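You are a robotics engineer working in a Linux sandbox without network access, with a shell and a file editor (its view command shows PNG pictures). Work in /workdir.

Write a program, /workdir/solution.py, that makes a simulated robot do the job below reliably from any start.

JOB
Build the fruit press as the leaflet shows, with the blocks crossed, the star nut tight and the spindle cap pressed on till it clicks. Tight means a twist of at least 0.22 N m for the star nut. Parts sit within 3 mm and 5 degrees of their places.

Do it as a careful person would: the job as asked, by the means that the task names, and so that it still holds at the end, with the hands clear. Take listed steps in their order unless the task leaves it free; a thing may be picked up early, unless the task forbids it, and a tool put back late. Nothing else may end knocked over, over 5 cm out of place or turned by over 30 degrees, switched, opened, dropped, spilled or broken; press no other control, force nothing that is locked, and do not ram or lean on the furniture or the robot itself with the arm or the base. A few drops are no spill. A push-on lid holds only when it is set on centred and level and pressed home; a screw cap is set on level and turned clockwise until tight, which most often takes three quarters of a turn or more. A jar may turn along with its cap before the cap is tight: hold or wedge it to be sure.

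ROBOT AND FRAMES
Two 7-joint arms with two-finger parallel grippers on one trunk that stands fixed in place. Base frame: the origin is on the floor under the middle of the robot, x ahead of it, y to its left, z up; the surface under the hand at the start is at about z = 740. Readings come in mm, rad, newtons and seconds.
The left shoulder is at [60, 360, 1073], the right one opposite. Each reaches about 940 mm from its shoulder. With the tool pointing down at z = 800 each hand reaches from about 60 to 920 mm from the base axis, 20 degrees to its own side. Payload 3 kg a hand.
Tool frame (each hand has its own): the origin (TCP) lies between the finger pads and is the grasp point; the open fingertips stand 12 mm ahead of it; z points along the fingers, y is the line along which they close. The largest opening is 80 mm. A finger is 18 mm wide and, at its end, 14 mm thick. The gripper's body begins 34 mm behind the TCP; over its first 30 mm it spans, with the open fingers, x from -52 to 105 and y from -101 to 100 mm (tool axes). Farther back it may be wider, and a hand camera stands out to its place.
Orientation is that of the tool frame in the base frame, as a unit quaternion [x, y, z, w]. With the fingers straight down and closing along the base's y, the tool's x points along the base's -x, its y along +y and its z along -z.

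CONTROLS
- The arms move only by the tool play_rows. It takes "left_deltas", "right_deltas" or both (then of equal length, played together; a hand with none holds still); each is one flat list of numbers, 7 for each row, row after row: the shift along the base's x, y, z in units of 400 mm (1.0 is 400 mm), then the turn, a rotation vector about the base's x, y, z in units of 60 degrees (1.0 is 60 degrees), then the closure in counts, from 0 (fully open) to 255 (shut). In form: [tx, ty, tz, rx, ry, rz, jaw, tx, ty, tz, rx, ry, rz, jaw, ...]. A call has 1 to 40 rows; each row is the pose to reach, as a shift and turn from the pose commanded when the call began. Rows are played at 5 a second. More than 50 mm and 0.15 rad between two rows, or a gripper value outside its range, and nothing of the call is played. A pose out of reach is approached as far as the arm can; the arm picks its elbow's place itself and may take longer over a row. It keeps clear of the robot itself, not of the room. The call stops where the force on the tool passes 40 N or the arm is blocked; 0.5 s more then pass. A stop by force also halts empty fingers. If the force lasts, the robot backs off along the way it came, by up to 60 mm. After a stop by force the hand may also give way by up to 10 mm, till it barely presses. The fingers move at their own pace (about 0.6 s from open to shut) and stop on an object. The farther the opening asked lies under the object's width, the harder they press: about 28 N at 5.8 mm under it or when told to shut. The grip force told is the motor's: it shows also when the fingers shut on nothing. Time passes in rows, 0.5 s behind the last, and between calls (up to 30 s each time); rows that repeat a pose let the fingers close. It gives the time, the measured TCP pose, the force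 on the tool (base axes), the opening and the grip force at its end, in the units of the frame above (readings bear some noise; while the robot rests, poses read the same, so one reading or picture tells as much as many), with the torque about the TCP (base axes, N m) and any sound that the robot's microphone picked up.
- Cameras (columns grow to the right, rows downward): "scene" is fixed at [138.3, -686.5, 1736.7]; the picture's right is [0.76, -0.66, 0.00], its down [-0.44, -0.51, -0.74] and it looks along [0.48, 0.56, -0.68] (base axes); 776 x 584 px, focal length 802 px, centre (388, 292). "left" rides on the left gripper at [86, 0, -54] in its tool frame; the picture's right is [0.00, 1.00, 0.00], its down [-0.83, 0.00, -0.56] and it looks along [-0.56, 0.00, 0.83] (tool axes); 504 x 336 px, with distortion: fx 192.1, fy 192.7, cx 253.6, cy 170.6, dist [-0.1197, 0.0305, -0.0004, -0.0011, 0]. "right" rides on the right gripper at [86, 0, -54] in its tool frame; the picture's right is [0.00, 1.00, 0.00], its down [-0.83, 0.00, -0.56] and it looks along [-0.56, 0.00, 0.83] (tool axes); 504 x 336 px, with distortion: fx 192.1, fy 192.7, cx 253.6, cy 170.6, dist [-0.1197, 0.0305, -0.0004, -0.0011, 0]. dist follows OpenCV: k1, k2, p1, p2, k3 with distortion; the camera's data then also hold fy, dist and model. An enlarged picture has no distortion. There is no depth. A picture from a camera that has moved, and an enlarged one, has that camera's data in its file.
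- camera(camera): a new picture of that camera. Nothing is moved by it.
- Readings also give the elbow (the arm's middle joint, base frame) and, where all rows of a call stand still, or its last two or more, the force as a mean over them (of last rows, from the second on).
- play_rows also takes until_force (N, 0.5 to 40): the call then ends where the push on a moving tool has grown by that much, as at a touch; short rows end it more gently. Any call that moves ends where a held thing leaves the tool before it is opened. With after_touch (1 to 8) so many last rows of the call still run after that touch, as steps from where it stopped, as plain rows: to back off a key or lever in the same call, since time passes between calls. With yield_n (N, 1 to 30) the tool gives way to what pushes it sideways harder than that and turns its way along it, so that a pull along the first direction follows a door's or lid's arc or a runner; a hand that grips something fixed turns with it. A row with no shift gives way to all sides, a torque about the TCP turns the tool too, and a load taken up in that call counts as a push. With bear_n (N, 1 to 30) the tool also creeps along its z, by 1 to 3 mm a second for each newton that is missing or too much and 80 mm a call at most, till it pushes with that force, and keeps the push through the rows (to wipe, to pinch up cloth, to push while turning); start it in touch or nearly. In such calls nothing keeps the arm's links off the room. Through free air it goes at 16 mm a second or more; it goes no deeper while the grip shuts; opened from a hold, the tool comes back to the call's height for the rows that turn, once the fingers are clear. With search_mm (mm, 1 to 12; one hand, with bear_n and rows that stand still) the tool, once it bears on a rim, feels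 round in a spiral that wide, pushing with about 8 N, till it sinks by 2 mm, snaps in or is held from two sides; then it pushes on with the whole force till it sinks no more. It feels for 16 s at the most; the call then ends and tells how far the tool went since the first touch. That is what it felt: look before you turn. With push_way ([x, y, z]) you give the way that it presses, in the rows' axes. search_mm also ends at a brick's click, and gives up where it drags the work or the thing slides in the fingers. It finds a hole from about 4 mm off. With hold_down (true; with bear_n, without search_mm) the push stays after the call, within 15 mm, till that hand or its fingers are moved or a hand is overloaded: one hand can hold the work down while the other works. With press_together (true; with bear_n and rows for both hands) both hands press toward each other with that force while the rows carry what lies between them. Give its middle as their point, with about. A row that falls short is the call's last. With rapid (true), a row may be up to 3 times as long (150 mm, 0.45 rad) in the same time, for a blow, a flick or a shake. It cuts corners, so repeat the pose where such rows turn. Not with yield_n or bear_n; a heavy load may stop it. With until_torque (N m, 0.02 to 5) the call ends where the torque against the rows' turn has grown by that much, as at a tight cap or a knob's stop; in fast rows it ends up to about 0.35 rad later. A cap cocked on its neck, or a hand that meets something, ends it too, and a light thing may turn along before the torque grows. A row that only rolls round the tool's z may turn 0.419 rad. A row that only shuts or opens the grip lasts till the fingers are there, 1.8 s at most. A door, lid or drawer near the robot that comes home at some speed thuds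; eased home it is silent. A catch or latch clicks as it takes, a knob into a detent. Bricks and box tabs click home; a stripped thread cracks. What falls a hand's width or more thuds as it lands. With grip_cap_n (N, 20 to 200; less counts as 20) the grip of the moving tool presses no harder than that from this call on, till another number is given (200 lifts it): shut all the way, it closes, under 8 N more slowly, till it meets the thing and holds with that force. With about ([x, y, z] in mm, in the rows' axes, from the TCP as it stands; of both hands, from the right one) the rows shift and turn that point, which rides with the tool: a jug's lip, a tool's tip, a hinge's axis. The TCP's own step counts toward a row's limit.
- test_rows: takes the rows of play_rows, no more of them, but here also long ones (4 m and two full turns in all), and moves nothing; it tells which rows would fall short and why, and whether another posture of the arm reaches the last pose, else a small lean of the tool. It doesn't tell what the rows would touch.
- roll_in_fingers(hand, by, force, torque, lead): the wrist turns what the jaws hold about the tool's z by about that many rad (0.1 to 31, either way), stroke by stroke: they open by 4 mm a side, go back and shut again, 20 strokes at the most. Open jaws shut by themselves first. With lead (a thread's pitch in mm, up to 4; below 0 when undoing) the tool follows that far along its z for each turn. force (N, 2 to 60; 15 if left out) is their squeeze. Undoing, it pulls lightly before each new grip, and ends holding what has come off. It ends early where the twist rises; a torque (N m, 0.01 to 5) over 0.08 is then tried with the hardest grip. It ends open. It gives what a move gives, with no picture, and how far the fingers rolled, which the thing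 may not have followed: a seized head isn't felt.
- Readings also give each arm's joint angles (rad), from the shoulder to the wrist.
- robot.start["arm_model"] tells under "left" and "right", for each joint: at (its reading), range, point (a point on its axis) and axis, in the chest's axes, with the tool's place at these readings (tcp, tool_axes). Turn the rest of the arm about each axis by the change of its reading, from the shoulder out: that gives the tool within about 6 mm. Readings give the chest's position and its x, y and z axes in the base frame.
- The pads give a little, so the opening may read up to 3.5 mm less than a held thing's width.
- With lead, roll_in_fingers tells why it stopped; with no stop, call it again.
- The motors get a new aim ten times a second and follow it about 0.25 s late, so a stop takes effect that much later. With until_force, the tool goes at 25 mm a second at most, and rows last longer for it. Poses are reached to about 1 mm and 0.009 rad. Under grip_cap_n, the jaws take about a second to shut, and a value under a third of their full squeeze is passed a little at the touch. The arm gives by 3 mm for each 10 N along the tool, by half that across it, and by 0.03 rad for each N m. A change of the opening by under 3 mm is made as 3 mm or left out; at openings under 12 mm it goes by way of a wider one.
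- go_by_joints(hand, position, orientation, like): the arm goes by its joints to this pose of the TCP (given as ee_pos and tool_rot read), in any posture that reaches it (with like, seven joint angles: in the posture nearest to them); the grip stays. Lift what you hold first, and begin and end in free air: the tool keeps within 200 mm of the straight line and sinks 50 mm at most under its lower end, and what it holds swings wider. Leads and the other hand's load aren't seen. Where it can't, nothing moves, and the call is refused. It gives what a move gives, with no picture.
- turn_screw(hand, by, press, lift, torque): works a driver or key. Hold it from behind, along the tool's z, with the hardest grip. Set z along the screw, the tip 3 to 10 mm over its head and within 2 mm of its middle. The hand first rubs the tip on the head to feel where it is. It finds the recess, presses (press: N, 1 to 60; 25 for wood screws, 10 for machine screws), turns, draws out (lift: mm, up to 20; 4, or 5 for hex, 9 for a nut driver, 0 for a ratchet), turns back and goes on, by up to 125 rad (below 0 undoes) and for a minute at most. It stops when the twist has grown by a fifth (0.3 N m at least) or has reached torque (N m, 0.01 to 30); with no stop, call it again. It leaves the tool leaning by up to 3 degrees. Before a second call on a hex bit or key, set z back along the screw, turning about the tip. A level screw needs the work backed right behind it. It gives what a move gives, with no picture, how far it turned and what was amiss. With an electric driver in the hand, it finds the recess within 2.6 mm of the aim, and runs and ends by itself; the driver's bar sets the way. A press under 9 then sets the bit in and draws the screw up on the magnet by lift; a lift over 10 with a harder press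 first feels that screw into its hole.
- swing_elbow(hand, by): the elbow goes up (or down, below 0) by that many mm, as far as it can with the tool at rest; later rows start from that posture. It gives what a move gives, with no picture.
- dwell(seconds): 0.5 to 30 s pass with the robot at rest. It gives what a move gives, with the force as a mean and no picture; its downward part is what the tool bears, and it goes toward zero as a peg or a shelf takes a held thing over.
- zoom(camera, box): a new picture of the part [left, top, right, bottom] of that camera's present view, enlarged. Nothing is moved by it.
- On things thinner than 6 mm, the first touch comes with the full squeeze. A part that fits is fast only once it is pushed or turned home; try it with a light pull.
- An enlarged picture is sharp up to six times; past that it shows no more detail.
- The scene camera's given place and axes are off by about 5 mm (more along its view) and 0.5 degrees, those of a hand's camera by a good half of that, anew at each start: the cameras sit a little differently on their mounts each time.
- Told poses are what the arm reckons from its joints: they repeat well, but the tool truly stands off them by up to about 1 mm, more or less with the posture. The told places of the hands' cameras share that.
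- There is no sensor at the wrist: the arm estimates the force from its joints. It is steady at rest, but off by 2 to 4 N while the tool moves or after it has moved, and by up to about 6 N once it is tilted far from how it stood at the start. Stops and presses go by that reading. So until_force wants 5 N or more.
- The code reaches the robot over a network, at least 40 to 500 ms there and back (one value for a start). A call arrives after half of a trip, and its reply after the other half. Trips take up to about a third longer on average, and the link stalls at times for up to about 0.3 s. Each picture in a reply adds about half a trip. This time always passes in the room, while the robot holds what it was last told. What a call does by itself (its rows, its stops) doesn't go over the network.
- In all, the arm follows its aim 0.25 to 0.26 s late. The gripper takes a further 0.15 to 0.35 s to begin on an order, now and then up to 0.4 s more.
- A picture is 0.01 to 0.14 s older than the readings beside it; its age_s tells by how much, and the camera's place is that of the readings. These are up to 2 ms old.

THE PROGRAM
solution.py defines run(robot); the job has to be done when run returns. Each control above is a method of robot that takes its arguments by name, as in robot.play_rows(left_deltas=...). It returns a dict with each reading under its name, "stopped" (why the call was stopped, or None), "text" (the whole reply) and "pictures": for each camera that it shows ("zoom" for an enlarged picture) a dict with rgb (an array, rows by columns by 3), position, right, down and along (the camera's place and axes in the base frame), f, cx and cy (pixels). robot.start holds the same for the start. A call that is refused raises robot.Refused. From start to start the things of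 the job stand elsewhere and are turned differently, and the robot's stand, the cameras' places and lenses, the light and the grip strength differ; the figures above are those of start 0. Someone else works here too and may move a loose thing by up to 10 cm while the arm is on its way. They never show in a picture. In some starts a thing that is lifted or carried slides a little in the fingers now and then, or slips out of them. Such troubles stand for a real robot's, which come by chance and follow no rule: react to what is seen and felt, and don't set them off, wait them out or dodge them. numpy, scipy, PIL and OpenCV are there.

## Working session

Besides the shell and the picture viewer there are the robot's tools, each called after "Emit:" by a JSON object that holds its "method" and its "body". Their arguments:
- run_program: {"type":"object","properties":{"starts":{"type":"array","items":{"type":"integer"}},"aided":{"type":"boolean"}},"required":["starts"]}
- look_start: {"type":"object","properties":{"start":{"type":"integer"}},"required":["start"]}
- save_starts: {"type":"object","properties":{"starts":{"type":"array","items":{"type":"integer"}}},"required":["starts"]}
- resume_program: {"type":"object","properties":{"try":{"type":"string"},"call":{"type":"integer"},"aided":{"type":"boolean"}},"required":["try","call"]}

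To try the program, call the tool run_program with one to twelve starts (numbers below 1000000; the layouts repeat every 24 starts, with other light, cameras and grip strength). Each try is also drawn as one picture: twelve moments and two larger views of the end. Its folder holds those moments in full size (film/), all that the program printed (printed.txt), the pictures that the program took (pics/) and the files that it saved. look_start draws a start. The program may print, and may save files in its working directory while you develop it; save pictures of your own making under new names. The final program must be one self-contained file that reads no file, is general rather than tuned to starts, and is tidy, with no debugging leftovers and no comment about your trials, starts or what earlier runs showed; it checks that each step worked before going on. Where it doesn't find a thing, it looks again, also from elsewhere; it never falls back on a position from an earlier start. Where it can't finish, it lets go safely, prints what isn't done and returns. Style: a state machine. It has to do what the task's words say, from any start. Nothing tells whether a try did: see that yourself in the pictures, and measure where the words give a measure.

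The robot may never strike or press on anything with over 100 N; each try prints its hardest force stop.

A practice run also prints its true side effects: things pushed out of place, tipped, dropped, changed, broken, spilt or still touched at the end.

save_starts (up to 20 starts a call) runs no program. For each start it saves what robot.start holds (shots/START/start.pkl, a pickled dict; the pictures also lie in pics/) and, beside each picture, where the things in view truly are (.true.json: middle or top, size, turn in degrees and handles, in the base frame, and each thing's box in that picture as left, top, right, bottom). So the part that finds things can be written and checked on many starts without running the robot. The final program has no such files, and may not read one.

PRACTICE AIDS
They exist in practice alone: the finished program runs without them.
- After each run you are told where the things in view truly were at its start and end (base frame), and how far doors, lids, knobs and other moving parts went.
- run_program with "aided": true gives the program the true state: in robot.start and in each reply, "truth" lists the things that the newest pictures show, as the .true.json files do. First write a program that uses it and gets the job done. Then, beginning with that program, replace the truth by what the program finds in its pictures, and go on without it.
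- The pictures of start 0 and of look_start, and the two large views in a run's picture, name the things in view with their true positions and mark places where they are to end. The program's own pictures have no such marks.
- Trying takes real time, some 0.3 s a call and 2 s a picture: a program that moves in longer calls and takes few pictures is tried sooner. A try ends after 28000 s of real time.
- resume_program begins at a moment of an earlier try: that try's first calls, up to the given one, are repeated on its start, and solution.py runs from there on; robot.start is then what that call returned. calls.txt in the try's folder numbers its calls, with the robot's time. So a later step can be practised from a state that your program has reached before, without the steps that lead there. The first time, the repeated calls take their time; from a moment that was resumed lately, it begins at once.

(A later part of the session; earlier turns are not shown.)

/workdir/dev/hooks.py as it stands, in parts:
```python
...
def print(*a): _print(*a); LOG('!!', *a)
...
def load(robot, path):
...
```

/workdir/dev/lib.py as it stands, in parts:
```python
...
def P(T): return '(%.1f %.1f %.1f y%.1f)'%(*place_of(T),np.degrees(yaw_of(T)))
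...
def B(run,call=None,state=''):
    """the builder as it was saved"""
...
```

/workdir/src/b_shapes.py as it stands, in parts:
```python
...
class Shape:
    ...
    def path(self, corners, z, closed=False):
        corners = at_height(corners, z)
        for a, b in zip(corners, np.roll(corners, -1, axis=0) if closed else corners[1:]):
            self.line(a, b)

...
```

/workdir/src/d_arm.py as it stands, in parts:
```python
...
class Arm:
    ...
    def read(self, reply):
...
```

Emit:
{"method": "run_program", "body": {"starts": [36,37,38,39,40,41,42,43,44,45,46,47]}}

```text
start 36: the program ran to its end; ended at 1450 s after 755 calls; force stops 0; side effects: none; picture: runs/029_start36/film.png
truly, at the start (base frame, mm): fruit press frame middle [732.0, -43.0, 833.0], turned -106.0 degrees; press stave middle [802.0, 335.0, 790.0], turned -1.0 degrees; press stave middle [801.0, 285.0, 790.0], turned -1.0 degrees; press stave middle [800.0, 235.0, 790.0], turned -1.0 degrees; press stave middle [800.0, 185.0, 790.0], turned -1.0 degrees; press stave middle [799.0, 135.0, 790.0], turned -1.0 degrees; press stave middle [727.0, 337.0, 790.0], turned -1.0 degrees; press stave middle [726.0, 287.0, 790.0], turned -1.0 degrees; press stave middle [725.0, 237.0, 790.0], turned -1.0 degrees; press stave middle [725.0, 187.0, 790.0], turned -1.0 degrees; press stave middle [724.0, 137.0, 790.0], turned -1.0 degrees; drain plate middle [792.0, -255.0, 753.0], turned -85.0 degrees; half plate middle [832.0, -379.0, 767.0], turned -85.0 degrees; press block middle [692.0, -264.0, 753.0], turned -85.0 degrees; half plate middle [753.0, -386.0, 767.0], turned -85.0 degrees; press block middle [627.0, -270.0, 753.0], turned -85.0 degrees
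truly, at the end (base frame, mm): fruit press frame middle [613.0, -51.0, 833.0], turned -105.0 degrees; press stave middle [675.0, -50.0, 840.0], turned -88.0 degrees; press stave middle [575.0, -87.0, 840.0], turned -51.0 degrees; press stave middle [562.0, -56.0, 840.0], turned 93.0 degrees; press stave middle [599.0, 0.0, 840.0], turned 21.0 degrees; press stave middle [571.0, -22.0, 840.0], turned 57.0 degrees; press stave middle [666.0, -83.0, 840.0], turned -123.0 degrees; press stave middle [633.0, 2.0, 840.0], turned -15.0 degrees; press stave middle [603.0, -107.0, 840.0], turned -15.0 degrees; press stave middle [638.0, -105.0, 840.0], turned 21.0 degrees; press stave middle [662.0, -17.0, 840.0], turned -52.0 degrees; drain plate middle [619.0, -52.0, 809.0], turned -101.0 degrees; half plate middle [642.0, -58.0, 827.0], turned -105.0 degrees; press block middle [619.0, -52.0, 877.0], turned 74.0 degrees; half plate middle [595.0, -46.0, 827.0], turned 74.0 degrees; press block middle [618.0, -52.0, 859.0], turned -16.0 degrees
pick: the star nut doesn't show where it was
pick: the spindle cap doesn't show where it was
The fruit press is built.
built 18 calls 755 t 1449.4

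start 37: the program ran to its end; ended at 1571 s after 735 calls; force stops 0; side effects: none; picture: runs/029_start37/film.png
truly, at the start (base frame, mm): fruit press frame middle [736.0, 13.0, 833.0], turned -89.0 degrees; press stave middle [820.0, 390.0, 790.0], turned 0.0 degrees; press stave middle [820.0, 340.0, 790.0], turned 0.0 degrees; press stave middle [820.0, 290.0, 790.0], turned 0.0 degrees; press stave middle [820.0, 240.0, 790.0], turned 0.0 degrees; press stave middle [820.0, 190.0, 790.0], turned 0.0 degrees; press stave middle [745.0, 390.0, 790.0], turned 0.0 degrees; press stave middle [745.0, 340.0, 790.0], turned 0.0 degrees; press stave middle [745.0, 290.0, 790.0], turned 0.0 degrees; press stave middle [745.0, 240.0, 790.0], turned 0.0 degrees; press stave middle [745.0, 190.0, 790.0], turned 0.0 degrees; drain plate middle [799.0, -188.0, 753.0], turned -82.0 degrees; half plate middle [846.0, -310.0, 767.0], turned -82.0 degrees; press block middle [700.0, -203.0, 753.0], turned -82.0 degrees; half plate middle [767.0, -321.0, 767.0], turned -82.0 degrees; press block middle [636.0, -212.0, 753.0], turned -82.0 degrees
truly, at the end (base frame, mm): fruit press frame middle [627.0, 17.0, 833.0], turned -88.0 degrees; press stave middle [686.0, 2.0, 840.0], turned -106.0 degrees; press stave middle [579.0, -1.0, 840.0], turned 110.0 degrees; press stave middle [601.0, -29.0, 840.0], turned -34.0 degrees; press stave middle [634.0, -39.0, 840.0], turned 2.0 degrees; press stave middle [598.0, 61.0, 840.0], turned 38.0 degrees; press stave middle [686.0, 36.0, 840.0], turned -71.0 degrees; press stave middle [664.0, 63.0, 840.0], turned -34.0 degrees; press stave middle [631.0, 73.0, 840.0], turned 2.0 degrees; press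 stave middle [579.0, 32.0, 840.0], turned 74.0 degrees; press stave middle [666.0, -27.0, 840.0], turned 37.0 degrees; drain plate middle [633.0, 17.0, 809.0], turned -90.0 degrees; half plate middle [656.0, 18.0, 827.0], turned -88.0 degrees; press block middle [633.0, 18.0, 877.0], turned -88.0 degrees; half plate middle [608.0, 17.0, 827.0], turned 92.0 degrees; press block middle [632.0, 17.0, 859.0], turned 1.0 degrees
The fruit press is built.
built 18 calls 735 t 1570.8

start 38: the program ran to its end; ended at 1047 s after 518 calls; force stops 0; side effects: none; picture: runs/029_start38/film.png
truly, at the start (base frame, mm): fruit press frame middle [751.0, -47.0, 833.0], turned -112.0 degrees; press stave middle [820.0, 340.0, 790.0], turned 0.0 degrees; press stave middle [820.0, 290.0, 790.0], turned 0.0 degrees; press stave middle [820.0, 240.0, 790.0], turned 0.0 degrees; press stave middle [820.0, 190.0, 790.0], turned 0.0 degrees; press stave middle [820.0, 140.0, 790.0], turned 0.0 degrees; press stave middle [745.0, 340.0, 790.0], turned 0.0 degrees; press stave middle [745.0, 290.0, 790.0], turned 0.0 degrees; press stave middle [745.0, 240.0, 790.0], turned 0.0 degrees; press stave middle [745.0, 190.0, 790.0], turned 0.0 degrees; press stave middle [745.0, 140.0, 790.0], turned 0.0 degrees; drain plate middle [820.0, -265.0, 753.0], turned -92.0 degrees; half plate middle [845.0, -392.0, 767.0], turned -92.0 degrees; press block middle [720.0, -262.0, 753.0], turned -92.0 degrees; half plate middle [765.0, -390.0, 767.0], turned -92.0 degrees; press block middle [655.0, -260.0, 753.0], turned -92.0 degrees
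truly, at the end (base frame, mm): fruit press frame middle [643.0, -69.0, 833.0], turned -111.0 degrees; press stave middle [820.0, 340.0, 790.0], turned 0.0 degrees; press stave middle [820.0, 290.0, 790.0], turned 0.0 degrees; press stave middle [669.0, -19.0, 840.0], turned -22.0 degrees; press stave middle [663.0, -125.0, 840.0], turned 14.0 degrees; press stave middle [634.0, -17.0, 840.0], turned 14.0 degrees; press stave middle [745.0, 340.0, 790.0], turned 0.0 degrees; press stave middle [745.0, 290.0, 790.0], turned 0.0 degrees; press stave middle [628.0, -123.0, 840.0], turned -21.0 degrees; press stave middle [605.0, -36.0, 840.0], turned 50.0 degrees; press stave middle [766.0, 90.0, 754.0], turned 28.0 degrees; drain plate middle [648.0, -72.0, 809.0], turned -113.0 degrees; half plate middle [671.0, -80.0, 827.0], turned -111.0 degrees; press block middle [720.0, -262.0, 753.0], turned -92.0 degrees; half plate middle [626.0, -62.0, 827.0], turned 68.0 degrees; press block middle [655.0, -260.0, 753.0], turned -92.0 degrees
insert: the left arm stopped on its way: stopped in row 5 (left hand): the held thing left the tool; the commanded pose is now the measured one
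pick: the left arm stopped on its way: stopped in row 5 (left hand): the held thing left the tool; the commanded pose is now the measured one
pick: the left arm stopped on its way: it fell short
pick: the left arm stopped on its way: it fell short
pick: the left arm stopped on its way: it fell short
pick: the left arm stopped on its way: it fell short
pick: the left arm stopped on its way: it fell short
pick: the left arm stopped on its way: it fell short
pick: the left arm stopped on its way: it fell short
pick: the left arm stopped on its way: it fell short
pick: the left arm stopped on its way: it fell short
pick: the left arm stopped on its way: it fell short
pick: the left arm stopped on its way: it fell short
pick: the left arm stopped on its way: it fell short
pick: the left arm stopped on its way: it fell short
pick: the left arm stopped on its way: it fell short
pick: the left arm stopped on its way: it fell short
pick: the left arm stopped on its way: it fell short
pick: the left arm stopped on its way: it fell short
pick: the left arm stopped on its way: it fell short
pick: the left arm stopped on its way: it fell short
pick: the left arm stopped on its way: it fell short
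pick: the left arm stopped on its way: it fell short
pick: the left arm stopped on its way: it fell short
pick: the left arm stopped on its way: it fell short
pick: the left arm stopped on its way: it fell short
pick: the left arm stopped on its way: it fell short
pick: the left arm stopped on its way: it fell short
Not done: a stave is not in place; a stave is not in place; a stave is not in place; a stave is not in place; a stave is not in place; a block is not in place; a block is not in place; a washer is not in place; a star nut is not in place; a spindle cap is not in place; the star nut is not tight; the cap has not clicked
built 8 calls 518 t 1046.7

start 39: the program ran to its end; ended at 1499 s after 746 calls; force stops 0; side effects: none; picture: runs/029_start39/film.png
truly, at the start (base frame, mm): fruit press frame middle [724.0, 91.0, 833.0], turned -98.0 degrees; press stave middle [820.0, 490.0, 790.0], turned 0.0 degrees; press stave middle [820.0, 440.0, 790.0], turned 0.0 degrees; press stave middle [820.0, 390.0, 790.0], turned 0.0 degrees; press stave middle [820.0, 340.0, 790.0], turned 0.0 degrees; press stave middle [820.0, 290.0, 790.0], turned 0.0 degrees; press stave middle [745.0, 490.0, 790.0], turned 0.0 degrees; press stave middle [745.0, 440.0, 790.0], turned 0.0 degrees; press stave middle [745.0, 390.0, 790.0], turned 0.0 degrees; press stave middle [745.0, 340.0, 790.0], turned 0.0 degrees; press stave middle [745.0, 290.0, 790.0], turned 0.0 degrees; drain plate middle [801.0, -110.0, 753.0], turned -88.0 degrees; half plate middle [836.0, -236.0, 767.0], turned -88.0 degrees; press block middle [701.0, -114.0, 753.0], turned -88.0 degrees; half plate middle [756.0, -239.0, 767.0], turned -88.0 degrees; press block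 middle [636.0, -117.0, 753.0], turned -88.0 degrees
truly, at the end (base frame, mm): fruit press frame middle [623.0, 53.0, 833.0], turned -97.0 degrees; press stave middle [685.0, 63.0, 840.0], turned -79.0 degrees; press stave middle [636.0, 108.0, 840.0], turned -7.0 degrees; press stave middle [574.0, 41.0, 840.0], turned 101.0 degrees; press stave middle [602.0, 100.0, 840.0], turned 29.0 degrees; press stave middle [656.0, 3.0, 840.0], turned 29.0 degrees; press stave middle [668.0, 93.0, 840.0], turned -43.0 degrees; press stave middle [591.0, 11.0, 840.0], turned -43.0 degrees; press stave middle [622.0, -4.0, 840.0], turned -7.0 degrees; press stave middle [579.0, 75.0, 840.0], turned 65.0 degrees; press stave middle [680.0, 29.0, 840.0], turned 65.0 degrees; drain plate middle [630.0, 52.0, 809.0], turned -114.0 degrees; half plate middle [654.0, 49.0, 827.0], turned -97.0 degrees; press block middle [629.0, 52.0, 859.0], turned 173.0 degrees; half plate middle [607.0, 55.0, 827.0], turned 83.0 degrees; press block middle [629.0, 52.0, 877.0], turned 85.0 degrees
The fruit press is built.
built 18 calls 746 t 1498.7

start 40: the program ran to its end; ended at 819 s after 501 calls; force stops 0; side effects: none; picture: runs/029_start40/film.png
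truly, at the start (base frame, mm): fruit press frame middle [728.0, -49.0, 833.0], turned -83.0 degrees; press stave middle [817.0, 341.0, 790.0], turned 0.0 degrees; press stave middle [817.0, 291.0, 790.0], turned 0.0 degrees; press stave middle [817.0, 241.0, 790.0], turned 0.0 degrees; press stave middle [816.0, 191.0, 790.0], turned 0.0 degrees; press stave middle [816.0, 141.0, 790.0], turned 0.0 degrees; press stave middle [742.0, 341.0, 790.0], turned 0.0 degrees; press stave middle [742.0, 291.0, 790.0], turned 0.0 degrees; press stave middle [742.0, 241.0, 790.0], turned 0.0 degrees; press stave middle [741.0, 191.0, 790.0], turned 0.0 degrees; press stave middle [741.0, 141.0, 790.0], turned 0.0 degrees; drain plate middle [796.0, -255.0, 753.0], turned -86.0 degrees; half plate middle [834.0, -380.0, 767.0], turned -86.0 degrees; press block middle [696.0, -262.0, 753.0], turned -86.0 degrees; half plate middle [754.0, -385.0, 767.0], turned -86.0 degrees; press block middle [631.0, -267.0, 753.0], turned -86.0 degrees
truly, at the end (base frame, mm): fruit press frame middle [630.0, -83.0, 833.0], turned -82.0 degrees; press stave middle [817.0, 341.0, 790.0], turned 0.0 degrees; press stave middle [674.0, -124.0, 840.0], turned 44.0 degrees; press stave middle [662.0, -33.0, 840.0], turned -29.0 degrees; press stave middle [628.0, -28.0, 840.0], turned 7.0 degrees; press stave middle [643.0, -138.0, 840.0], turned 7.0 degrees; press stave middle [585.0, -107.0, 840.0], turned -65.0 degrees; press stave middle [691.0, -93.0, 840.0], turned -101.0 degrees; press stave middle [609.0, -132.0, 840.0], turned -28.0 degrees; press stave middle [580.0, -73.0, 840.0], turned 80.0 degrees; press stave middle [596.0, -42.0, 840.0], turned 43.0 degrees; drain plate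 middle [635.0, -82.0, 809.0], turned 142.0 degrees; half plate middle [660.0, -79.0, 827.0], turned -83.0 degrees; press block middle [696.0, -262.0, 753.0], turned -86.0 degrees; half plate middle [612.0, -85.0, 827.0], turned 98.0 degrees; press block middle [631.0, -267.0, 753.0], turned -86.0 degrees
pick: the right arm stopped on its way: stopped in row 5 (right hand): the held thing left the tool; the commanded pose is now the measured one
insert: the left arm stopped on its way: it fell short
verify: the left arm stopped on its way: it fell short
pick: the left arm stopped on its way: it fell short
pick: the left arm stopped on its way: it fell short
pick: the left arm stopped on its way: it fell short
pick: the left arm stopped on its way: it fell short
pick: the left arm stopped on its way: it fell short
pick: the left arm stopped on its way: it fell short
pick: the left arm stopped on its way: it fell short
pick: the left arm stopped on its way: it fell short
pick: the left arm stopped on its way: it fell short
pick: the left arm stopped on its way: it fell short
pick: the left arm stopped on its way: it fell short
pick: the left arm stopped on its way: it fell short
pick: the left arm stopped on its way: it fell short
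pick: the left arm stopped on its way: it fell short
pick: the left arm stopped on its way: it fell short
pick: the left arm stopped on its way: it fell short
pick: the left arm stopped on its way: it fell short
pick: the left arm stopped on its way: it fell short
pick: the left arm stopped on its way: it fell short
pick: the left arm stopped on its way: it fell short
pick: the left arm stopped on its way: it fell short
pick: the left arm stopped on its way: it fell short
pick: the left arm stopped on its way: it fell short
pick: the left arm stopped on its way: it fell short
pick: the left arm stopped on its way: it fell short
leave: the left arm stopped on its way: it fell short
leave: the left arm stopped on its way: it fell short
leave: the left arm stopped on its way: it fell short
leave: the left arm stopped on its way: it fell short
leave: the left arm stopped on its way: it fell short
leave: the left arm stopped on its way: it fell short
leave: the left arm stopped on its way: it fell short
leave: the left arm stopped on its way: it fell short
Not done: a stave is not in place; a stave is not in place; a block is not in place; a block is not in place; a washer is not in place; a star nut is not in place; a spindle cap is not in place; the star nut is not tight; the cap has not clicked
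built 11 calls 501 t 818.5

start 41: the program ran to its end; ended at 1430 s after 725 calls; force stops 0; side effects: none; picture: runs/029_start41/film.png
truly, at the start (base frame, mm): fruit press frame middle [751.0, 98.0, 833.0], turned -88.0 degrees; press stave middle [820.0, 490.0, 790.0], turned 0.0 degrees; press stave middle [820.0, 440.0, 790.0], turned 0.0 degrees; press stave middle [820.0, 390.0, 790.0], turned 0.0 degrees; press stave middle [820.0, 340.0, 790.0], turned 0.0 degrees; press stave middle [820.0, 290.0, 790.0], turned 0.0 degrees; press stave middle [745.0, 490.0, 790.0], turned 0.0 degrees; press stave middle [745.0, 440.0, 790.0], turned 0.0 degrees; press stave middle [745.0, 390.0, 790.0], turned 0.0 degrees; press stave middle [745.0, 340.0, 790.0], turned 0.0 degrees; press stave middle [745.0, 290.0, 790.0], turned 0.0 degrees; drain plate middle [799.0, -93.0, 753.0], turned -89.0 degrees; half plate middle [831.0, -219.0, 767.0], turned -89.0 degrees; press block middle [699.0, -95.0, 753.0], turned -89.0 degrees; half plate middle [751.0, -221.0, 767.0], turned -89.0 degrees; press block middle [634.0, -96.0, 753.0], turned -89.0 degrees
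truly, at the end (base frame, mm): fruit press frame middle [625.0, 90.0, 833.0], turned -87.0 degrees; press stave middle [660.0, 137.0, 840.0], turned -33.0 degrees; press stave middle [579.0, 69.0, 840.0], turned 111.0 degrees; press stave middle [634.0, 34.0, 840.0], turned 3.0 degrees; press stave middle [576.0, 104.0, 840.0], turned 75.0 degrees; press stave middle [595.0, 133.0, 840.0], turned 40.0 degrees; press stave middle [683.0, 110.0, 840.0], turned 111.0 degrees; press stave middle [600.0, 43.0, 840.0], turned -33.0 degrees; press stave middle [627.0, 146.0, 840.0], turned 3.0 degrees; press stave middle [685.0, 76.0, 840.0], turned 75.0 degrees; press stave middle [666.0, 46.0, 840.0], turned 39.0 degrees; drain plate middle [631.0, 90.0, 809.0], turned -105.0 degrees; half plate middle [655.0, 91.0, 827.0], turned -86.0 degrees; press block middle [630.0, 90.0, 859.0], turned -177.0 degrees; half plate middle [606.0, 89.0, 827.0], turned 94.0 degrees; press block middle [631.0, 90.0, 877.0], turned 93.0 degrees
pick: the star nut doesn't show where it was
The fruit press is built.
built 18 calls 725 t 1429.8

start 42: the program ran to its end; ended at 434 s after 252 calls; force stops 0; side effects: press half1 is still touched; picture: runs/029_start42/film.png
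truly, at the start (base frame, mm): fruit press frame middle [754.0, 110.0, 833.0], turned -90.0 degrees; press stave middle [820.0, 490.0, 790.0], turned 0.0 degrees; press stave middle [820.0, 440.0, 790.0], turned 0.0 degrees; press stave middle [820.0, 390.0, 790.0], turned 0.0 degrees; press stave middle [820.0, 340.0, 790.0], turned 0.0 degrees; press stave middle [820.0, 290.0, 790.0], turned 0.0 degrees; press stave middle [745.0, 490.0, 790.0], turned 0.0 degrees; press stave middle [745.0, 440.0, 790.0], turned 0.0 degrees; press stave middle [745.0, 390.0, 790.0], turned 0.0 degrees; press stave middle [745.0, 340.0, 790.0], turned 0.0 degrees; press stave middle [745.0, 290.0, 790.0], turned 0.0 degrees; drain plate middle [818.0, -112.0, 753.0], turned -92.0 degrees; half plate middle [843.0, -240.0, 767.0], turned -92.0 degrees; press block middle [718.0, -108.0, 753.0], turned -92.0 degrees; half plate middle [763.0, -237.0, 767.0], turned -92.0 degrees; press block middle [653.0, -106.0, 753.0], turned -92.0 degrees
truly, at the end (base frame, mm): fruit press frame middle [626.0, 68.0, 833.0], turned -91.0 degrees; press stave middle [820.0, 490.0, 790.0], turned 0.0 degrees; press stave middle [820.0, 440.0, 790.0], turned 0.0 degrees; press stave middle [820.0, 390.0, 790.0], turned 0.0 degrees; press stave middle [820.0, 340.0, 790.0], turned 0.0 degrees; press stave middle [820.0, 290.0, 790.0], turned 0.0 degrees; press stave middle [745.0, 490.0, 790.0], turned 0.0 degrees; press stave middle [745.0, 440.0, 790.0], turned 0.0 degrees; press stave middle [745.0, 390.0, 790.0], turned 0.0 degrees; press stave middle [745.0, 340.0, 790.0], turned 0.0 degrees; press stave middle [745.0, 290.0, 790.0], turned 0.0 degrees; drain plate middle [632.0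, 68.0, 809.0], turned -113.0 degrees; half plate middle [637.0, -207.0, 949.0], turned 60.0 degrees; press block middle [718.0, -109.0, 753.0], turned -92.0 degrees; half plate middle [608.0, 69.0, 827.0], turned 89.0 degrees; press block middle [653.0, -106.0, 753.0], turned -92.0 degrees
 fell short
gauge: the left arm stopped on its way: it fell short
gauge: the left arm stopped on its way: it fell short
gauge: the left arm stopped on its way: it fell short
set_down: the left arm stopped on its way: it fell short
set_down: the left arm stopped on its way: it fell short
set_down: the left arm stopped on its way: it fell short
set_down: the left arm stopped on its way: it fell short
set_down: the left arm stopped on its way: it fell short
set_down: the left arm stopped on its way: it fell short
set_down: the left arm stopped on its way: it fell short
set_down: the left arm stopped on its way: it fell short
set_down: the left arm stopped on its way: it fell short
set_down: the left arm stopped on its way: it fell short
set_down: the left arm stopped on its way: it fell short
set_down: the left arm stopped on its way: it fell short
set_down: the left arm stopped on its way: it fell short
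set_down: the left arm stopped on its way: it fell short
set_down: the left arm stopped on its way: it fell short
set_down: the left arm stopped on its way: it fell short
set_down: the left arm stopped on its way: it fell short
set_down: the left arm stopped on its way: it fell short
set_down: the left arm stopped on its way: it fell short
set_down: the left arm stopped on its way: it fell short
set_down: the left arm stopped on its way: it fell short
set_down: the left arm stopped on its way: it fell short
set_down: the left arm stopped on its way: it fell short
set_down: the left arm stopped on its way: it fell short
set_down: the left arm stopped on its way: it fell short
set_down: the left arm stopped on its way: it fell short
set_down: the left arm stopped on its way: it fell short
set_down: the left arm stopped on its way: it fell short
set_down: the left arm stopped on its way: it fell short
set_down: the left arm stopped on its way: it fell short
set_down: the left arm stopped on its way: it fell short
set_down: the left arm stopped on its way: it fell short
Not done: a half plate is not in place; a stave is not in place; a stave is not in place; a stave is not in place; a stave is not in place; a stave is not in place; a stave is not in place; a stave is not in place; a stave is not in place; a stave is not in place; a stave is not in place; a block is not in place; a block is not in place; a washer is not in place; a star nut is not in place; a spindle cap is not in place; the star nut is not tight; the cap has not clicked
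built 2 calls 252 t 433.6

start 43: the program ran to its end; ended at 1831 s after 903 calls; force stops 0; side effects: none; picture: runs/029_start43/film.png
truly, at the start (base frame, mm): fruit press frame middle [736.0, 12.0, 833.0], turned -107.0 degrees; press stave middle [820.0, 390.0, 790.0], turned 0.0 degrees; press stave middle [820.0, 340.0, 790.0], turned 0.0 degrees; press stave middle [820.0, 290.0, 790.0], turned 0.0 degrees; press stave middle [820.0, 240.0, 790.0], turned 0.0 degrees; press stave middle [820.0, 190.0, 790.0], turned 0.0 degrees; press stave middle [745.0, 390.0, 790.0], turned 0.0 degrees; press stave middle [745.0, 340.0, 790.0], turned 0.0 degrees; press stave middle [745.0, 290.0, 790.0], turned 0.0 degrees; press stave middle [745.0, 240.0, 790.0], turned 0.0 degrees; press stave middle [745.0, 190.0, 790.0], turned 0.0 degrees; drain plate middle [802.0, -204.0, 753.0], turned -90.0 degrees; half plate middle [832.0, -331.0, 767.0], turned -90.0 degrees; press block middle [702.0, -205.0, 753.0], turned -90.0 degrees; half plate middle [752.0, -331.0, 767.0], turned -90.0 degrees; press block middle [637.0, -205.0, 753.0], turned -90.0 degrees
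truly, at the end (base frame, mm): fruit press frame middle [637.0, -15.0, 833.0], turned -107.0 degrees; press stave middle [598.0, -50.0, 840.0], turned -53.0 degrees; press stave middle [698.0, -15.0, 840.0], turned -89.0 degrees; press stave middle [627.0, -70.0, 840.0], turned -17.0 degrees; press stave middle [624.0, 37.0, 840.0], turned 19.0 degrees; press stave middle [661.0, -70.0, 840.0], turned 19.0 degrees; press stave middle [687.0, 17.0, 840.0], turned -53.0 degrees; press stave middle [660.0, 37.0, 840.0], turned -16.0 degrees; press stave middle [587.0, -18.0, 840.0], turned 91.0 degrees; press stave middle [688.0, -49.0, 840.0], turned 55.0 degrees; press stave middle [597.0, 15.0, 840.0], turned 55.0 degrees; drain plate middle [643.0, -17.0, 809.0], turned -116.0 degrees; half plate middle [666.0, -23.0, 827.0], turned -107.0 degrees; press block middle [643.0, -16.0, 877.0], turned 73.0 degrees; half plate middle [620.0, -9.0, 827.0], turned 73.0 degrees; press block middle [643.0, -16.0, 859.0], turned 163.0 degrees
pick: the spindle cap doesn't show where it was
examine: the spindle cap is not there
no hand can bring a half plate to its place
no hand can bring a half plate to its place
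set_down: the right arm stopped on its way: stopped in row 5 (right hand): the held thing left the tool; the commanded pose is now the measured one
pick: the star nut doesn't show where it was
The fruit press is built.
built 18 calls 903 t 1830.7

start 44: the program ran to its end; ended at 1603 s after 881 calls; force stops 1, the hardest at 40 N; side effects: none; picture: runs/029_start44/film.png
truly, at the start (base frame, mm): fruit press frame middle [742.0, 54.0, 833.0], turned -92.0 degrees; press stave middle [820.0, 440.0, 790.0], turned 0.0 degrees; press stave middle [820.0, 390.0, 790.0], turned 0.0 degrees; press stave middle [820.0, 340.0, 790.0], turned 0.0 degrees; press stave middle [820.0, 290.0, 790.0], turned 0.0 degrees; press stave middle [820.0, 240.0, 790.0], turned 0.0 degrees; press stave middle [745.0, 440.0, 790.0], turned 0.0 degrees; press stave middle [745.0, 390.0, 790.0], turned 0.0 degrees; press stave middle [745.0, 340.0, 790.0], turned 0.0 degrees; press stave middle [745.0, 290.0, 790.0], turned 0.0 degrees; press stave middle [745.0, 240.0, 790.0], turned 0.0 degrees; drain plate middle [796.0, -140.0, 753.0], turned -86.0 degrees; half plate middle [834.0, -265.0, 767.0], turned -86.0 degrees; press block middle [696.0, -147.0, 753.0], turned -86.0 degrees; half plate middle [754.0, -270.0, 767.0], turned -86.0 degrees; press block middle [632.0, -151.0, 753.0], turned -86.0 degrees
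truly, at the end (base frame, mm): fruit press frame middle [626.0, 29.0, 833.0], turned -93.0 degrees; press stave middle [686.0, 43.0, 840.0], turned -75.0 degrees; press stave middle [635.0, 85.0, 840.0], turned -3.0 degrees; press stave middle [578.0, 14.0, 840.0], turned 106.0 degrees; press stave middle [580.0, 48.0, 840.0], turned 69.0 degrees; press stave middle [601.0, 76.0, 840.0], turned 34.0 degrees; press stave middle [667.0, 72.0, 840.0], turned -39.0 degrees; press stave middle [597.0, -15.0, 840.0], turned -39.0 degrees; press stave middle [630.0, -28.0, 840.0], turned -4.0 degrees; press stave middle [685.0, 9.0, 840.0], turned 69.0 degrees; press stave middle [663.0, -19.0, 840.0], turned 33.0 degrees; drain plate middle [633.0, 28.0, 809.0], turned -109.0 degrees; half plate middle [655.0, 27.0, 827.0], turned -93.0 degrees; press block middle [632.0, 29.0, 877.0], turned 87.0 degrees; half plate middle [608.0, 30.0, 827.0], turned 87.0 degrees; press block middle [632.0, 28.0, 859.0], turned 178.0 degrees
slide: the right arm stopped on its way: stopped in row 15 (right hand): the force on the tool passed its limit at 40 N (the readings are from after the stop); the commanded pose is now the measured one
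pick: the spindle cap lies otherwise than it seemed
pick: the spindle cap lies otherwise than it seemed
The fruit press is built.
built 18 calls 881 t 1602.6

start 45: the program ran to its end; ended at 1574 s after 823 calls; force stops 0; side effects: none; picture: runs/029_start45/film.png
truly, at the start (base frame, mm): fruit press frame middle [753.0, 50.0, 833.0], turned -89.0 degrees; press stave middle [820.0, 440.0, 790.0], turned 0.0 degrees; press stave middle [820.0, 390.0, 790.0], turned 0.0 degrees; press stave middle [820.0, 340.0, 790.0], turned 0.0 degrees; press stave middle [820.0, 290.0, 790.0], turned 0.0 degrees; press stave middle [820.0, 240.0, 790.0], turned 0.0 degrees; press stave middle [745.0, 440.0, 790.0], turned 0.0 degrees; press stave middle [745.0, 390.0, 790.0], turned 0.0 degrees; press stave middle [745.0, 340.0, 790.0], turned 0.0 degrees; press stave middle [745.0, 290.0, 790.0], turned 0.0 degrees; press stave middle [745.0, 240.0, 790.0], turned 0.0 degrees; drain plate middle [804.0, -152.0, 753.0], turned -87.0 degrees; half plate middle [838.0, -277.0, 767.0], turned -87.0 degrees; press block middle [704.0, -156.0, 753.0], turned -87.0 degrees; half plate middle [759.0, -281.0, 767.0], turned -87.0 degrees; press block middle [639.0, -159.0, 753.0], turned -87.0 degrees
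truly, at the end (base frame, mm): fruit press frame middle [625.0, 67.0, 833.0], turned -88.0 degrees; press stave middle [663.0, 114.0, 840.0], turned -34.0 degrees; press stave middle [578.0, 49.0, 840.0], turned 109.0 degrees; press stave middle [630.0, 122.0, 840.0], turned 2.0 degrees; press stave middle [685.0, 51.0, 840.0], turned 74.0 degrees; press stave middle [666.0, 23.0, 840.0], turned 37.0 degrees; press stave middle [684.0, 85.0, 840.0], turned 110.0 degrees; press stave middle [599.0, 21.0, 840.0], turned -34.0 degrees; press stave middle [632.0, 11.0, 840.0], turned 1.0 degrees; press stave middle [577.0, 83.0, 840.0], turned 73.0 degrees; press stave middle [596.0, 111.0, 840.0], turned 38.0 degrees; drain plate middle [632.0, 67.0, 809.0], turned -86.0 degrees; half plate middle [655.0, 68.0, 827.0], turned -89.0 degrees; press block middle [631.0, 67.0, 859.0], turned 2.0 degrees; half plate middle [608.0, 67.0, 827.0], turned 92.0 degrees; press block middle [632.0, 68.0, 877.0], turned -89.0 degrees
pick: the half plate doesn't show where it was
examine: the half plate is not there
pick: the right arm stopped on its way: stopped in row 5 (right hand): the held thing left the tool; the commanded pose is now the measured one
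The fruit press is built.
built 18 calls 823 t 1573.7

start 46: the program ran to its end; ended at 1645 s after 858 calls; force stops 0; side effects: none; picture: runs/029_start46/film.png
truly, at the start (base frame, mm): fruit press frame middle [740.0, 78.0, 833.0], turned -80.0 degrees; press stave middle [820.0, 440.0, 790.0], turned 0.0 degrees; press stave middle [820.0, 390.0, 790.0], turned 0.0 degrees; press stave middle [820.0, 340.0, 790.0], turned 0.0 degrees; press stave middle [820.0, 290.0, 790.0], turned 0.0 degrees; press stave middle [820.0, 240.0, 790.0], turned 0.0 degrees; press stave middle [745.0, 440.0, 790.0], turned 0.0 degrees; press stave middle [745.0, 390.0, 790.0], turned 0.0 degrees; press stave middle [745.0, 340.0, 790.0], turned 0.0 degrees; press stave middle [745.0, 290.0, 790.0], turned 0.0 degrees; press stave middle [745.0, 240.0, 790.0], turned 0.0 degrees; drain plate middle [806.0, -123.0, 753.0], turned -89.0 degrees; half plate middle [838.0, -249.0, 767.0], turned -89.0 degrees; press block middle [706.0, -125.0, 753.0], turned -89.0 degrees; half plate middle [758.0, -251.0, 767.0], turned -89.0 degrees; press block middle [641.0, -127.0, 753.0], turned -89.0 degrees
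truly, at the end (base frame, mm): fruit press frame middle [631.0, 69.0, 833.0], turned -80.0 degrees; press stave middle [661.0, 121.0, 840.0], turned -26.0 degrees; press stave middle [587.0, 43.0, 840.0], turned 117.0 degrees; press stave middle [626.0, 125.0, 840.0], turned 10.0 degrees; press stave middle [581.0, 77.0, 840.0], turned 82.0 degrees; press stave middle [596.0, 108.0, 840.0], turned 45.0 degrees; press stave middle [685.0, 97.0, 840.0], turned 118.0 degrees; press stave middle [613.0, 19.0, 840.0], turned -26.0 degrees; press stave middle [646.0, 15.0, 840.0], turned 10.0 degrees; press stave middle [692.0, 62.0, 840.0], turned 83.0 degrees; press stave middle [677.0, 31.0, 840.0], turned 46.0 degrees; drain plate middle [638.0, 70.0, 809.0], turned -98.0 degrees; half plate middle [661.0, 74.0, 827.0], turned -80.0 degrees; press block middle [728.0, -196.0, 759.0], turned -82.0 degrees; half plate middle [614.0, 67.0, 827.0], turned 100.0 degrees; press block middle [636.0, 70.0, 859.0], turned 11.0 degrees
pick: the fingers met something over the stave
insert: the right arm stopped on its way: it fell short
insert: the right arm stopped on its way: stopped in row 6 (right hand): the held thing left the tool; the commanded pose is now the measured one
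no block is in sight
no block is in sight
examine: the block is not there
no block is in sight
no block is in sight
no block is in sight
no block is in sight
Not done: a block is not in place; a washer is not in place; a star nut is not in place; a spindle cap is not in place; the star nut is not tight; the cap has not clicked
built 14 calls 858 t 1644.9

start 47: the program ran to its end; ended at 1726 s after 769 calls; force stops 0; side effects: none; picture: runs/029_start47/film.png
truly, at the start (base frame, mm): fruit press frame middle [747.0, 18.0, 833.0], turned -101.0 degrees; press stave middle [820.0, 390.0, 790.0], turned 0.0 degrees; press stave middle [820.0, 340.0, 790.0], turned 0.0 degrees; press stave middle [820.0, 290.0, 790.0], turned 0.0 degrees; press stave middle [820.0, 240.0, 790.0], turned 0.0 degrees; press stave middle [820.0, 190.0, 790.0], turned 0.0 degrees; press stave middle [745.0, 390.0, 790.0], turned 0.0 degrees; press stave middle [745.0, 340.0, 790.0], turned 0.0 degrees; press stave middle [745.0, 290.0, 790.0], turned 0.0 degrees; press stave middle [745.0, 240.0, 790.0], turned 0.0 degrees; press stave middle [745.0, 190.0, 790.0], turned 0.0 degrees; drain plate middle [800.0, -213.0, 753.0], turned -90.0 degrees; half plate middle [829.0, -340.0, 767.0], turned -90.0 degrees; press block middle [700.0, -213.0, 753.0], turned -90.0 degrees; half plate middle [749.0, -340.0, 767.0], turned -90.0 degrees; press block middle [635.0, -213.0, 753.0], turned -90.0 degrees
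truly, at the end (base frame, mm): fruit press frame middle [639.0, -11.0, 833.0], turned -101.0 degrees; press stave middle [700.0, -5.0, 840.0], turned -83.0 degrees; press stave middle [589.0, -20.0, 840.0], turned 97.0 degrees; press stave middle [604.0, -50.0, 840.0], turned -46.0 degrees; press stave middle [634.0, -67.0, 840.0], turned -11.0 degrees; press stave middle [668.0, -63.0, 840.0], turned 26.0 degrees; press stave middle [685.0, 26.0, 840.0], turned -47.0 degrees; press stave middle [694.0, -39.0, 840.0], turned -118.0 degrees; press stave middle [655.0, 43.0, 840.0], turned -11.0 degrees; press stave middle [621.0, 39.0, 840.0], turned 25.0 degrees; press stave middle [596.0, 14.0, 840.0], turned 61.0 degrees; drain plate middle [645.0, -12.0, 809.0], turned -101.0 degrees; half plate middle [668.0, -16.0, 827.0], turned -101.0 degrees; press block middle [645.0, -12.0, 877.0], turned 79.0 degrees; half plate middle [621.0, -8.0, 827.0], turned 79.0 degrees; press block middle [645.0, -12.0, 859.0], turned -11.0 degrees
pick: the block doesn't show where it was
examine: the block is not there
The fruit press is built.
built 18 calls 769 t 1725.7
```

```bash
cd /workdir; cp -r src bak/src_029; for s in 38 40 42 46; do echo "--- $s"; n=$(grep -n -m1 "fell short" runs/029_start$s/log.txt | cut -d: -f1); head -$((n+7)) runs/029_start$s/log.txt | grep -v -E "fit #|SEAT" | tail -22 | sed 's/ T\[[^]]*\]//; s/ F\[[^]]*\]//; s/{.until_force.: \([0-9]*\)}/U\1/' | cut -c1-200; done
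```

```text
--- 38
  #447 t902 l rows 2  -> [666.2, -17.4, 959.4] w7.5 g29 E[ 195  173 1305]  
  #448 t905 l rows 7 U9 -> [665.5, -16.7, 933.2] w7.5 g28 E[ 210  174 1295]  
  #450 t908 l rows 9 U9 -> [666.0, -17.0, 926.0] w7.5 g30 E[ 212  172 1292]  
  #451 t911 l rows 15 U9 -> [666.3, -17.0, 876.6] w7.5 g29 E[ 234  161 1265]  
   LETGO stave (-0.5 -0.1 -0.4|-0.1 0.0 0.3) roll -3.64 -2.87 stretch 526
  #452 t914 l rows 3  -> [666.4, -16.9, 876.6] w15.6 g0 E[ 234  161 1265]  
== VERIFY #452 t914 cpu256
  #453 t915 l rows 2  -> [665.7, -16.9, 908.6] w15.6 g0 E[ 219  167 1283]  
  #454 t917 l rows 6  -> [674.5, -20.6, 984.8] w15.6 g0 E[ 216  165 1283]  
== CHOOSE #455 t917 cpu257
== PICK #455 t917 cpu257 stave left grip 0 (745.6 288.9 750.0|-0.0 0.0 179.9) -> (-17.5 53.9 59.5|0.0 -0.0 -162.0) cost 1.1
  #456 t920 l rows 6  -> [712.6, 151.7, 943.6] w15.6 g0 E[ 220  200 1308]  
  #457 t921 l rows 5  -> [741.3, 279.9, 913.4] w15.6 g0 E[ 273  273 1304]  
  #458 t922 l rows 2  -> [742.0, 280.7, 905.1] w15.6 g0 E[ 277  267 1299]  
!! pick: the left arm stopped on its way: it fell short
== RECOVER #458 t922 cpu257
  #459 t924 l rows 8  -> [742.0, 281.3, 1009.6] w15.6 g0 E[ 221  260 1339]  
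== CHOOSE #459 t924 cpu257
== PICK #459 t924 cpu257 stave left grip 0 (745.6 288.9 750.0|-0.0 0.0 179.9) -> (-17.5 53.9 59.5|0.0 -0.0 -162.0) cost 1.1
  #460 t926 l rows 5  -> [744.0, 286.1, 909.1] w15.6 g0 E[ 277  270 1300]  
!! pick: the left arm stopped on its way: it fell short
== RECOVER #460 t926 cpu257
--- 40
== CHOOSE #428 t733 cpu126
== PICK #428 t733 cpu126 stave left grip 0 (741.1 341.8 750.0|0.0 0.0 179.8) -> (17.5 -53.9 59.5|-0.0 0.0 -162.0) cost 2.9
  #429 t735 l rows 7  -> [707.7, 110.8, 956.7] w16.6 g0 E[ 272  316 1317]  
  #430 t737 l rows 7  -> [738.9, 341.2, 928.0] w16.6 g0 E[ 275  401 1316]  
  #431 t738 l rows 3  -> [738.6, 342.6, 887.7] w16.6 g0 E[ 299  384 1294]  
  #433 t741 l rows 9 U10 -> [738.7, 340.8, 850.9] w16.6 g0 E[ 321  382 1269]  
  #435 t742 l rows 2  -> [738.0, 341.1, 850.3] w16.6 g0 E[ 320  390 1269]  
  #436 t744 l rows 7 U8 -> [737.6, 342.0, 827.0] w16.6 g0 E[ 328  399 1255]  
  #438 t746 l rows 3  -> [737.6, 342.0, 827.1] w7.6 g26 E[ 329  400 1254]  
  #439 t748 l rows 5  -> [737.5, 342.1, 853.2] w7.6 g26 E[ 320  381 1270]  
== INSERT #439 t748 cpu127
  #440 t750 l rows 5  -> [737.6, 341.7, 983.3] w7.6 g26 E[ 298  291 1286]  
  #441 t751 l rows 7  -> [659.9, 119.0, 983.1] w7.6 g26 E[ 257  265 1316]  
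  #442 t753 l rows 7  -> [587.3, -83.9, 982.2] w7.6 g25 E[ 293  241 1268]  
!! insert: the left arm stopped on its way: it fell short
== RECOVER #442 t753 cpu127
  #443 t754 l rows 3  -> [585.6, -83.6, 994.6] w7.6 g27 E[ 289  242 1274]  
== GAUGE #443 t754 cpu127
  #444 t756 l rows 6  -> [627.0, 47.9, 988.7] w7.6 g26 E[ 234  226 1315]  
  #445 t758 l rows 5  -> [660.4, 150.4, 983.3] w7.6 g26 E[ 233  194 1294]  
  #446 t758 l rows 2  -> [661.0, 151.7, 959.5] w7.6 g27 E[ 240  193 1288]  
  #447 t761 r rows 9  -> [660.5, -137.5, 1077.1] w26.5 g0 E[ 206 -331 1364]  
--- 42
== PICK #165 t340 cpu79 half plate left grip 0 (660.0 -220.2 743.5|-0.0 -0.0 59.8) -> (0.0 -0.0 63.5|-0.0 0.0 -0.0) cost 2.3
  #166 t343 r rows 7  -> [631.4, -237.5, 919.0] w33.5 g0 E[ 264 -219 1286]  
  #167 t345 r rows 7  -> [629.8, -272.2, 1005.8] w33.5 g0 E[ 196 -275 1357]  
  #168 t347 r rows 6  -> [629.1, -300.0, 1080.0] w33.5 g0 E[ 161 -332 1382]  
  #169 t349 l rows 7  -> [633.2, 263.2, 1037.7] w26.9 g0 E[ 174  335 1378]  
  #170 t351 l rows 7  -> [637.5, 27.6, 995.7] w26.9 g0 E[ 227  270 1339]  
  #171 t353 l rows 7  -> [639.2, -208.4, 953.1] w26.9 g0 E[ 285  171 1217]  
  #172 t355 l rows 4  -> [640.5, -208.3, 850.8] w26.9 g0 E[ 296  157 1172]  
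  #174 t362 l rows 10 U10 -> [638.1, -206.3, 809.0] w26.9 g0 E[ 300  153 1151]  
  #176 t365 l rows 6 U8 -> [638.3, -206.3, 790.9] w26.9 g0 E[ 302  151 1139]  
  #178 t366 l rows 3  -> [638.3, -206.4, 791.0] w21.4 g31 E[ 302  151 1139]  
  #179 t368 l rows 5  -> [638.0, -207.0, 816.7] w21.4 g31 E[ 300  154 1156]  
== INSERT #179 t368 cpu85
  #180 t370 l rows 6  -> [638.5, -206.9, 971.4] w21.4 g31 E[ 282  174 1224]  
!! insert: the left arm stopped on its way: it fell short
== RECOVER #180 t370 cpu85
  #181 t371 l rows 4  -> [638.4, -207.0, 972.8] w21.4 g31 E[ 281  174 1224]  
== GAUGE #181 t371 cpu85
  #182 t371 l rows 2  -> [638.4, -207.0, 972.6] w21.4 g31 E[ 281  174 1224]  
!! gauge: the left arm stopped on its way: it fell short
== RECOVER #182 t371 cpu85
  #183 t372 l rows 4  -> [638.4, -207.0, 972.6] w21.4 g31 E[ 281  174 1224]  
--- 46
== PICK #464 t832 cpu122 stave right grip 0 (620.1 279.7 751.5|-0.0 -0.0 -150.5) -> (-17.5 53.9 59.5|0.0 -0.0 18.0) cost 1.1
  #465 t836 l rows 8  -> [629.6, 451.0, 1080.3] w38.2 g0 E[ 167  376 1381]  
  #466 t838 r rows 7  -> [624.8, -128.7, 1036.4] w16.3 g0 E[ 184 -297 1368]  
  #467 t840 r rows 7  -> [621.0, 92.5, 992.5] w16.3 g0 E[ 222 -216 1318]  
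  #468 t842 r rows 6  -> [618.0, 276.5, 956.2] w16.3 g0 E[ 265 -151 1218]  
  #469 t844 r rows 3  -> [617.7, 277.2, 888.9] w16.3 g0 E[ 273 -138 1184]  
  #471 t847 r rows 9 U10 -> [617.1, 278.4, 851.4] w16.3 g0 E[ 276 -131 1160]  
  #473 t849 r rows 7 U8 -> [617.7, 279.2, 828.6] w16.3 g0 E[ 278 -127 1143]  
  #475 t851 r rows 3  -> [617.4, 279.4, 828.8] w7.1 g42 E[ 277 -127 1143]  
  #476 t853 r rows 5  -> [617.3, 279.1, 855.0] w7.1 g42 E[ 276 -131 1161]  
== INSERT #476 t853 cpu123
  #477 t855 r rows 6  -> [617.8, 279.4, 1027.8] w7.1 g42 E[ 256 -161 1242]  
  #478 t857 r rows 9  -> [623.2, 228.8, 1028.0] w7.1 g42 E[ 238 -104 1170]  
  #479 t859 r rows 9  -> [607.7, 198.9, 1028.1] w7.1 g42 E[ 238 -101 1162]  
!! insert: the right arm stopped on its way: it fell short
== RECOVER #479 t859 cpu123
== GAUGE #479 t859 cpu123
  #480 t860 r rows 2  -> [606.9, 198.3, 1027.7] w7.1 g42 E[ 237 -102 1166]  
  #481 t862 r rows 6  -> [635.7, 14.3, 1027.6] w7.1 g42 E[ 197 -242 1345]  
  #482 t864 r rows 5  -> [660.9, -130.9, 1028.6] w7.1 g42 E[ 181 -310 1372]  
  #483 t865 r rows 3  -> [660.9, -130.7, 959.8] w7.1 g42 E[ 213 -287 1352]  
  #484 t867 l rows 9  -> [660.8, 160.9, 1076.8] w38.2 g0 E[ 204  342 1365]  
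```

```bash
cd /workdir; export OMP_NUM_THREADS=1 OPENBLAS_NUM_THREADS=1; cat > dev/j1.py <<'EOF'
exec(open('/workdir/dev/lib.py').read())
run,side,a,b_=sys.argv[1],sys.argv[2],int(sys.argv[3]),int(sys.argv[4]);last=None
for f in sorted(glob.glob('/workdir/runs/%s/st/0*.pkl'%run)):
    n=int(os.path.basename(f)[:4]);s=os.path.basename(f)[5:-4]
    if not a<=n<=b_ or s in('choose','recover') or (len(sys.argv)>5 and s not in sys.argv[5]): continue
    arm=B(run+'/',n,s).arms[side];q=np.array(arm.reply[side+'_joint angles'])
    if last is None or abs(q-last).max()>.02: print(n,s[:6],q,np.round(arm.reply[side+'_elbow']).astype(int),P(arm.tool))
    last=q
EOF
python dev/j1.py 029_start38 left 0 470 "survey calibrate examine insert gauge"; python dev/j1.py 029_start42 left 0 190;  python - <<'EOF'
import pickle,glob
s=pickle.load(open(glob.glob('/workdir/shots/*/start.pkl')[0],'rb'));print(s['arm_model']['left'])
EOF
```

```text
0 survey [ 0.08 -0.4   0.09  2.6   0.04  0.94  0.14] [  13  356 1396] (455.0 289.4 1030.6 y-0.1)
16 calibr [ 0.16  0.06 -0.24  1.97  0.02  1.1  -1.65] [ 162  363 1383] (629.7 399.4 1079.7 y-89.7)
49 survey [ 0.62  1.03 -0.23  0.66  0.2   1.46  0.91] [ 325  193 1166] (740.5 -43.9 997.5 y24.5)
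108 insert [-0.43  0.07  0.46  1.97 -0.04  1.12 -1.52] [ 162  366 1383] (629.7 348.0 1080.6 y-90.0)
209 insert [-0.    0.72  0.28  1.76 -1.54  0.28 -1.54] [ 327  337 1260] (741.5 139.9 853.4 y180.0)
213 survey [ 0.23  0.41  0.46  1.8  -1.02  0.97 -1.34] [ 240  281 1334] (652.5 27.1 1010.3 y-147.7)
262 survey [-0.22  0.68  0.62  1.57 -1.08  0.53 -2.14] [ 315  367 1276] (816.1 139.1 1009.9 y179.8)
301 examin [-2.22 -0.11  2.21  1.96  0.09  1.11 -1.62] [ 162  334 1382] (630.8 348.8 1080.0 y-89.8)
323 insert [-2.55 -0.7   2.74  1.99 -0.26 -0.15 -2.51] [ 296  241 1264] (741.3 189.9 853.1 y179.6)
345 insert [-2.6  -0.87  2.82  1.67  0.3   0.   -3.04] [ 324  232 1217] (817.0 189.9 852.9 y179.9)
351 gauge [-1.9  -0.78  2.52  1.52 -0.28  0.63 -1.86] [ 193  121 1252] (659.3 -128.4 959.0 y-166.1)
357 insert [-2.11 -0.35  2.43  2.25 -0.24  0.05 -2.48] [ 192  245 1349] (659.9 148.9 960.0 y-179.7)
379 insert [-2.43 -0.94  2.69  1.59  0.5   0.07 -3.09] [ 310  191 1198] (816.9 139.6 852.9 y179.5)
404 insert [-2.68 -0.68  2.86  2.04  0.02 -0.2  -2.86] [ 303  266 1270] (742.2 240.0 852.2 y-179.8)
431 insert [-2.6  -0.88  2.8   1.65  0.9   0.03 -3.63] [ 324  232 1215] (816.8 240.0 852.6 y179.7)
435 gauge [-2.04 -0.55  2.63  1.96  0.68  0.07 -3.44] [ 198  176 1305] (667.5 -16.3 958.3 y157.6)
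441 insert [-1.81 -0.49  2.22  2.22  0.64  0.1  -3.17] [ 169  188 1328] (659.7 148.9 959.6 y-179.5)
0 survey [ 0.05 -0.15 -0.07  2.1  -0.01  1.19 -0.02] [  93  364 1398] (567.7 373.2 1125.4 y-0.0)
16 calibr [ 0.1   0.07 -0.17  1.96  0.01  1.12 -1.64] [ 164  364 1383] (630.1 400.0 1080.5 y-89.8)
48 survey [ 0.56  0.74 -0.31  1.22  0.22  1.22  0.86] [ 303  239 1254] (761.1 108.3 990.7 y35.4)
69 pick [ 0.39  0.27 -0.09  1.98 -0.44  0.35 -2.46] [ 214  306 1356] (723.8 152.9 1047.4 y-179.9)
84 slide [ 0.1   0.12 -0.35  1.9   0.04  1.13 -1.84] [ 177  377 1378] (630.0 499.5 1080.0 y-90.0)
179 insert [ 0.66  1.06  0.18  1.15 -0.34  0.7  -2.69] [ 300  154 1156] (637.7 -207.2 816.9 y150.3)
181 gauge [ 0.63  0.84  0.25  1.15 -0.31  0.93 -2.73] [ 281  174 1224] (638.1 -207.2 973.0 y150.2)
187 gauge [ 0.66  1.    0.19  1.18 -0.33  0.74 -2.7 ] [ 296  159 1176] (637.4 -206.2 850.7 y150.2)
189 set_do [ 0.63  0.84  0.24  1.15 -0.31  0.93 -2.73] [ 281  173 1225] (637.9 -206.6 972.3 y150.3)
{'at': [0.25796, -0.20752, 0.1035, 2.1855, 0.02321, 1.16099, 0.34941], 'range': [[-2.86234, 2.86234], [-1.72788, 1.72788], [-2.86234, 2.86234], [0.10472, 3.03687], [-2.86234, 2.86234], [-0.57596, 3.12414], [-3.64774, 2.07694]], 'point': [[60.0, 360.0, 0.0], [60.0, 360.0, 0.0], [-3.0, 376.6, 309.2], [72.5, 347.9, 326.1], [433.7, 214.0, 249.4], [433.7, 214.0, 249.4], [516.5, 183.7, 142.6]], 'axis': [[0.0, 0.0, -1.0], [0.2551, 0.9669, 0.0], [0.1992, -0.0526, -0.9785], [0.3515, 0.9359, 0.0213], [-0.8622, 0.3148, 0.3969], [0.343, 0.9394, 0.0], [-0.0015, 0.0006, 1.0]], 'slides': [False, False, False, False, False, False, False], 'tcp': [516.7, 183.7, 42.6], 'tool_axes': [[-1.0, 0.0007, -0.0015], [0.0007, 1.0, -0.0006], [0.0015, -0.0006, -1.0]]}
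```

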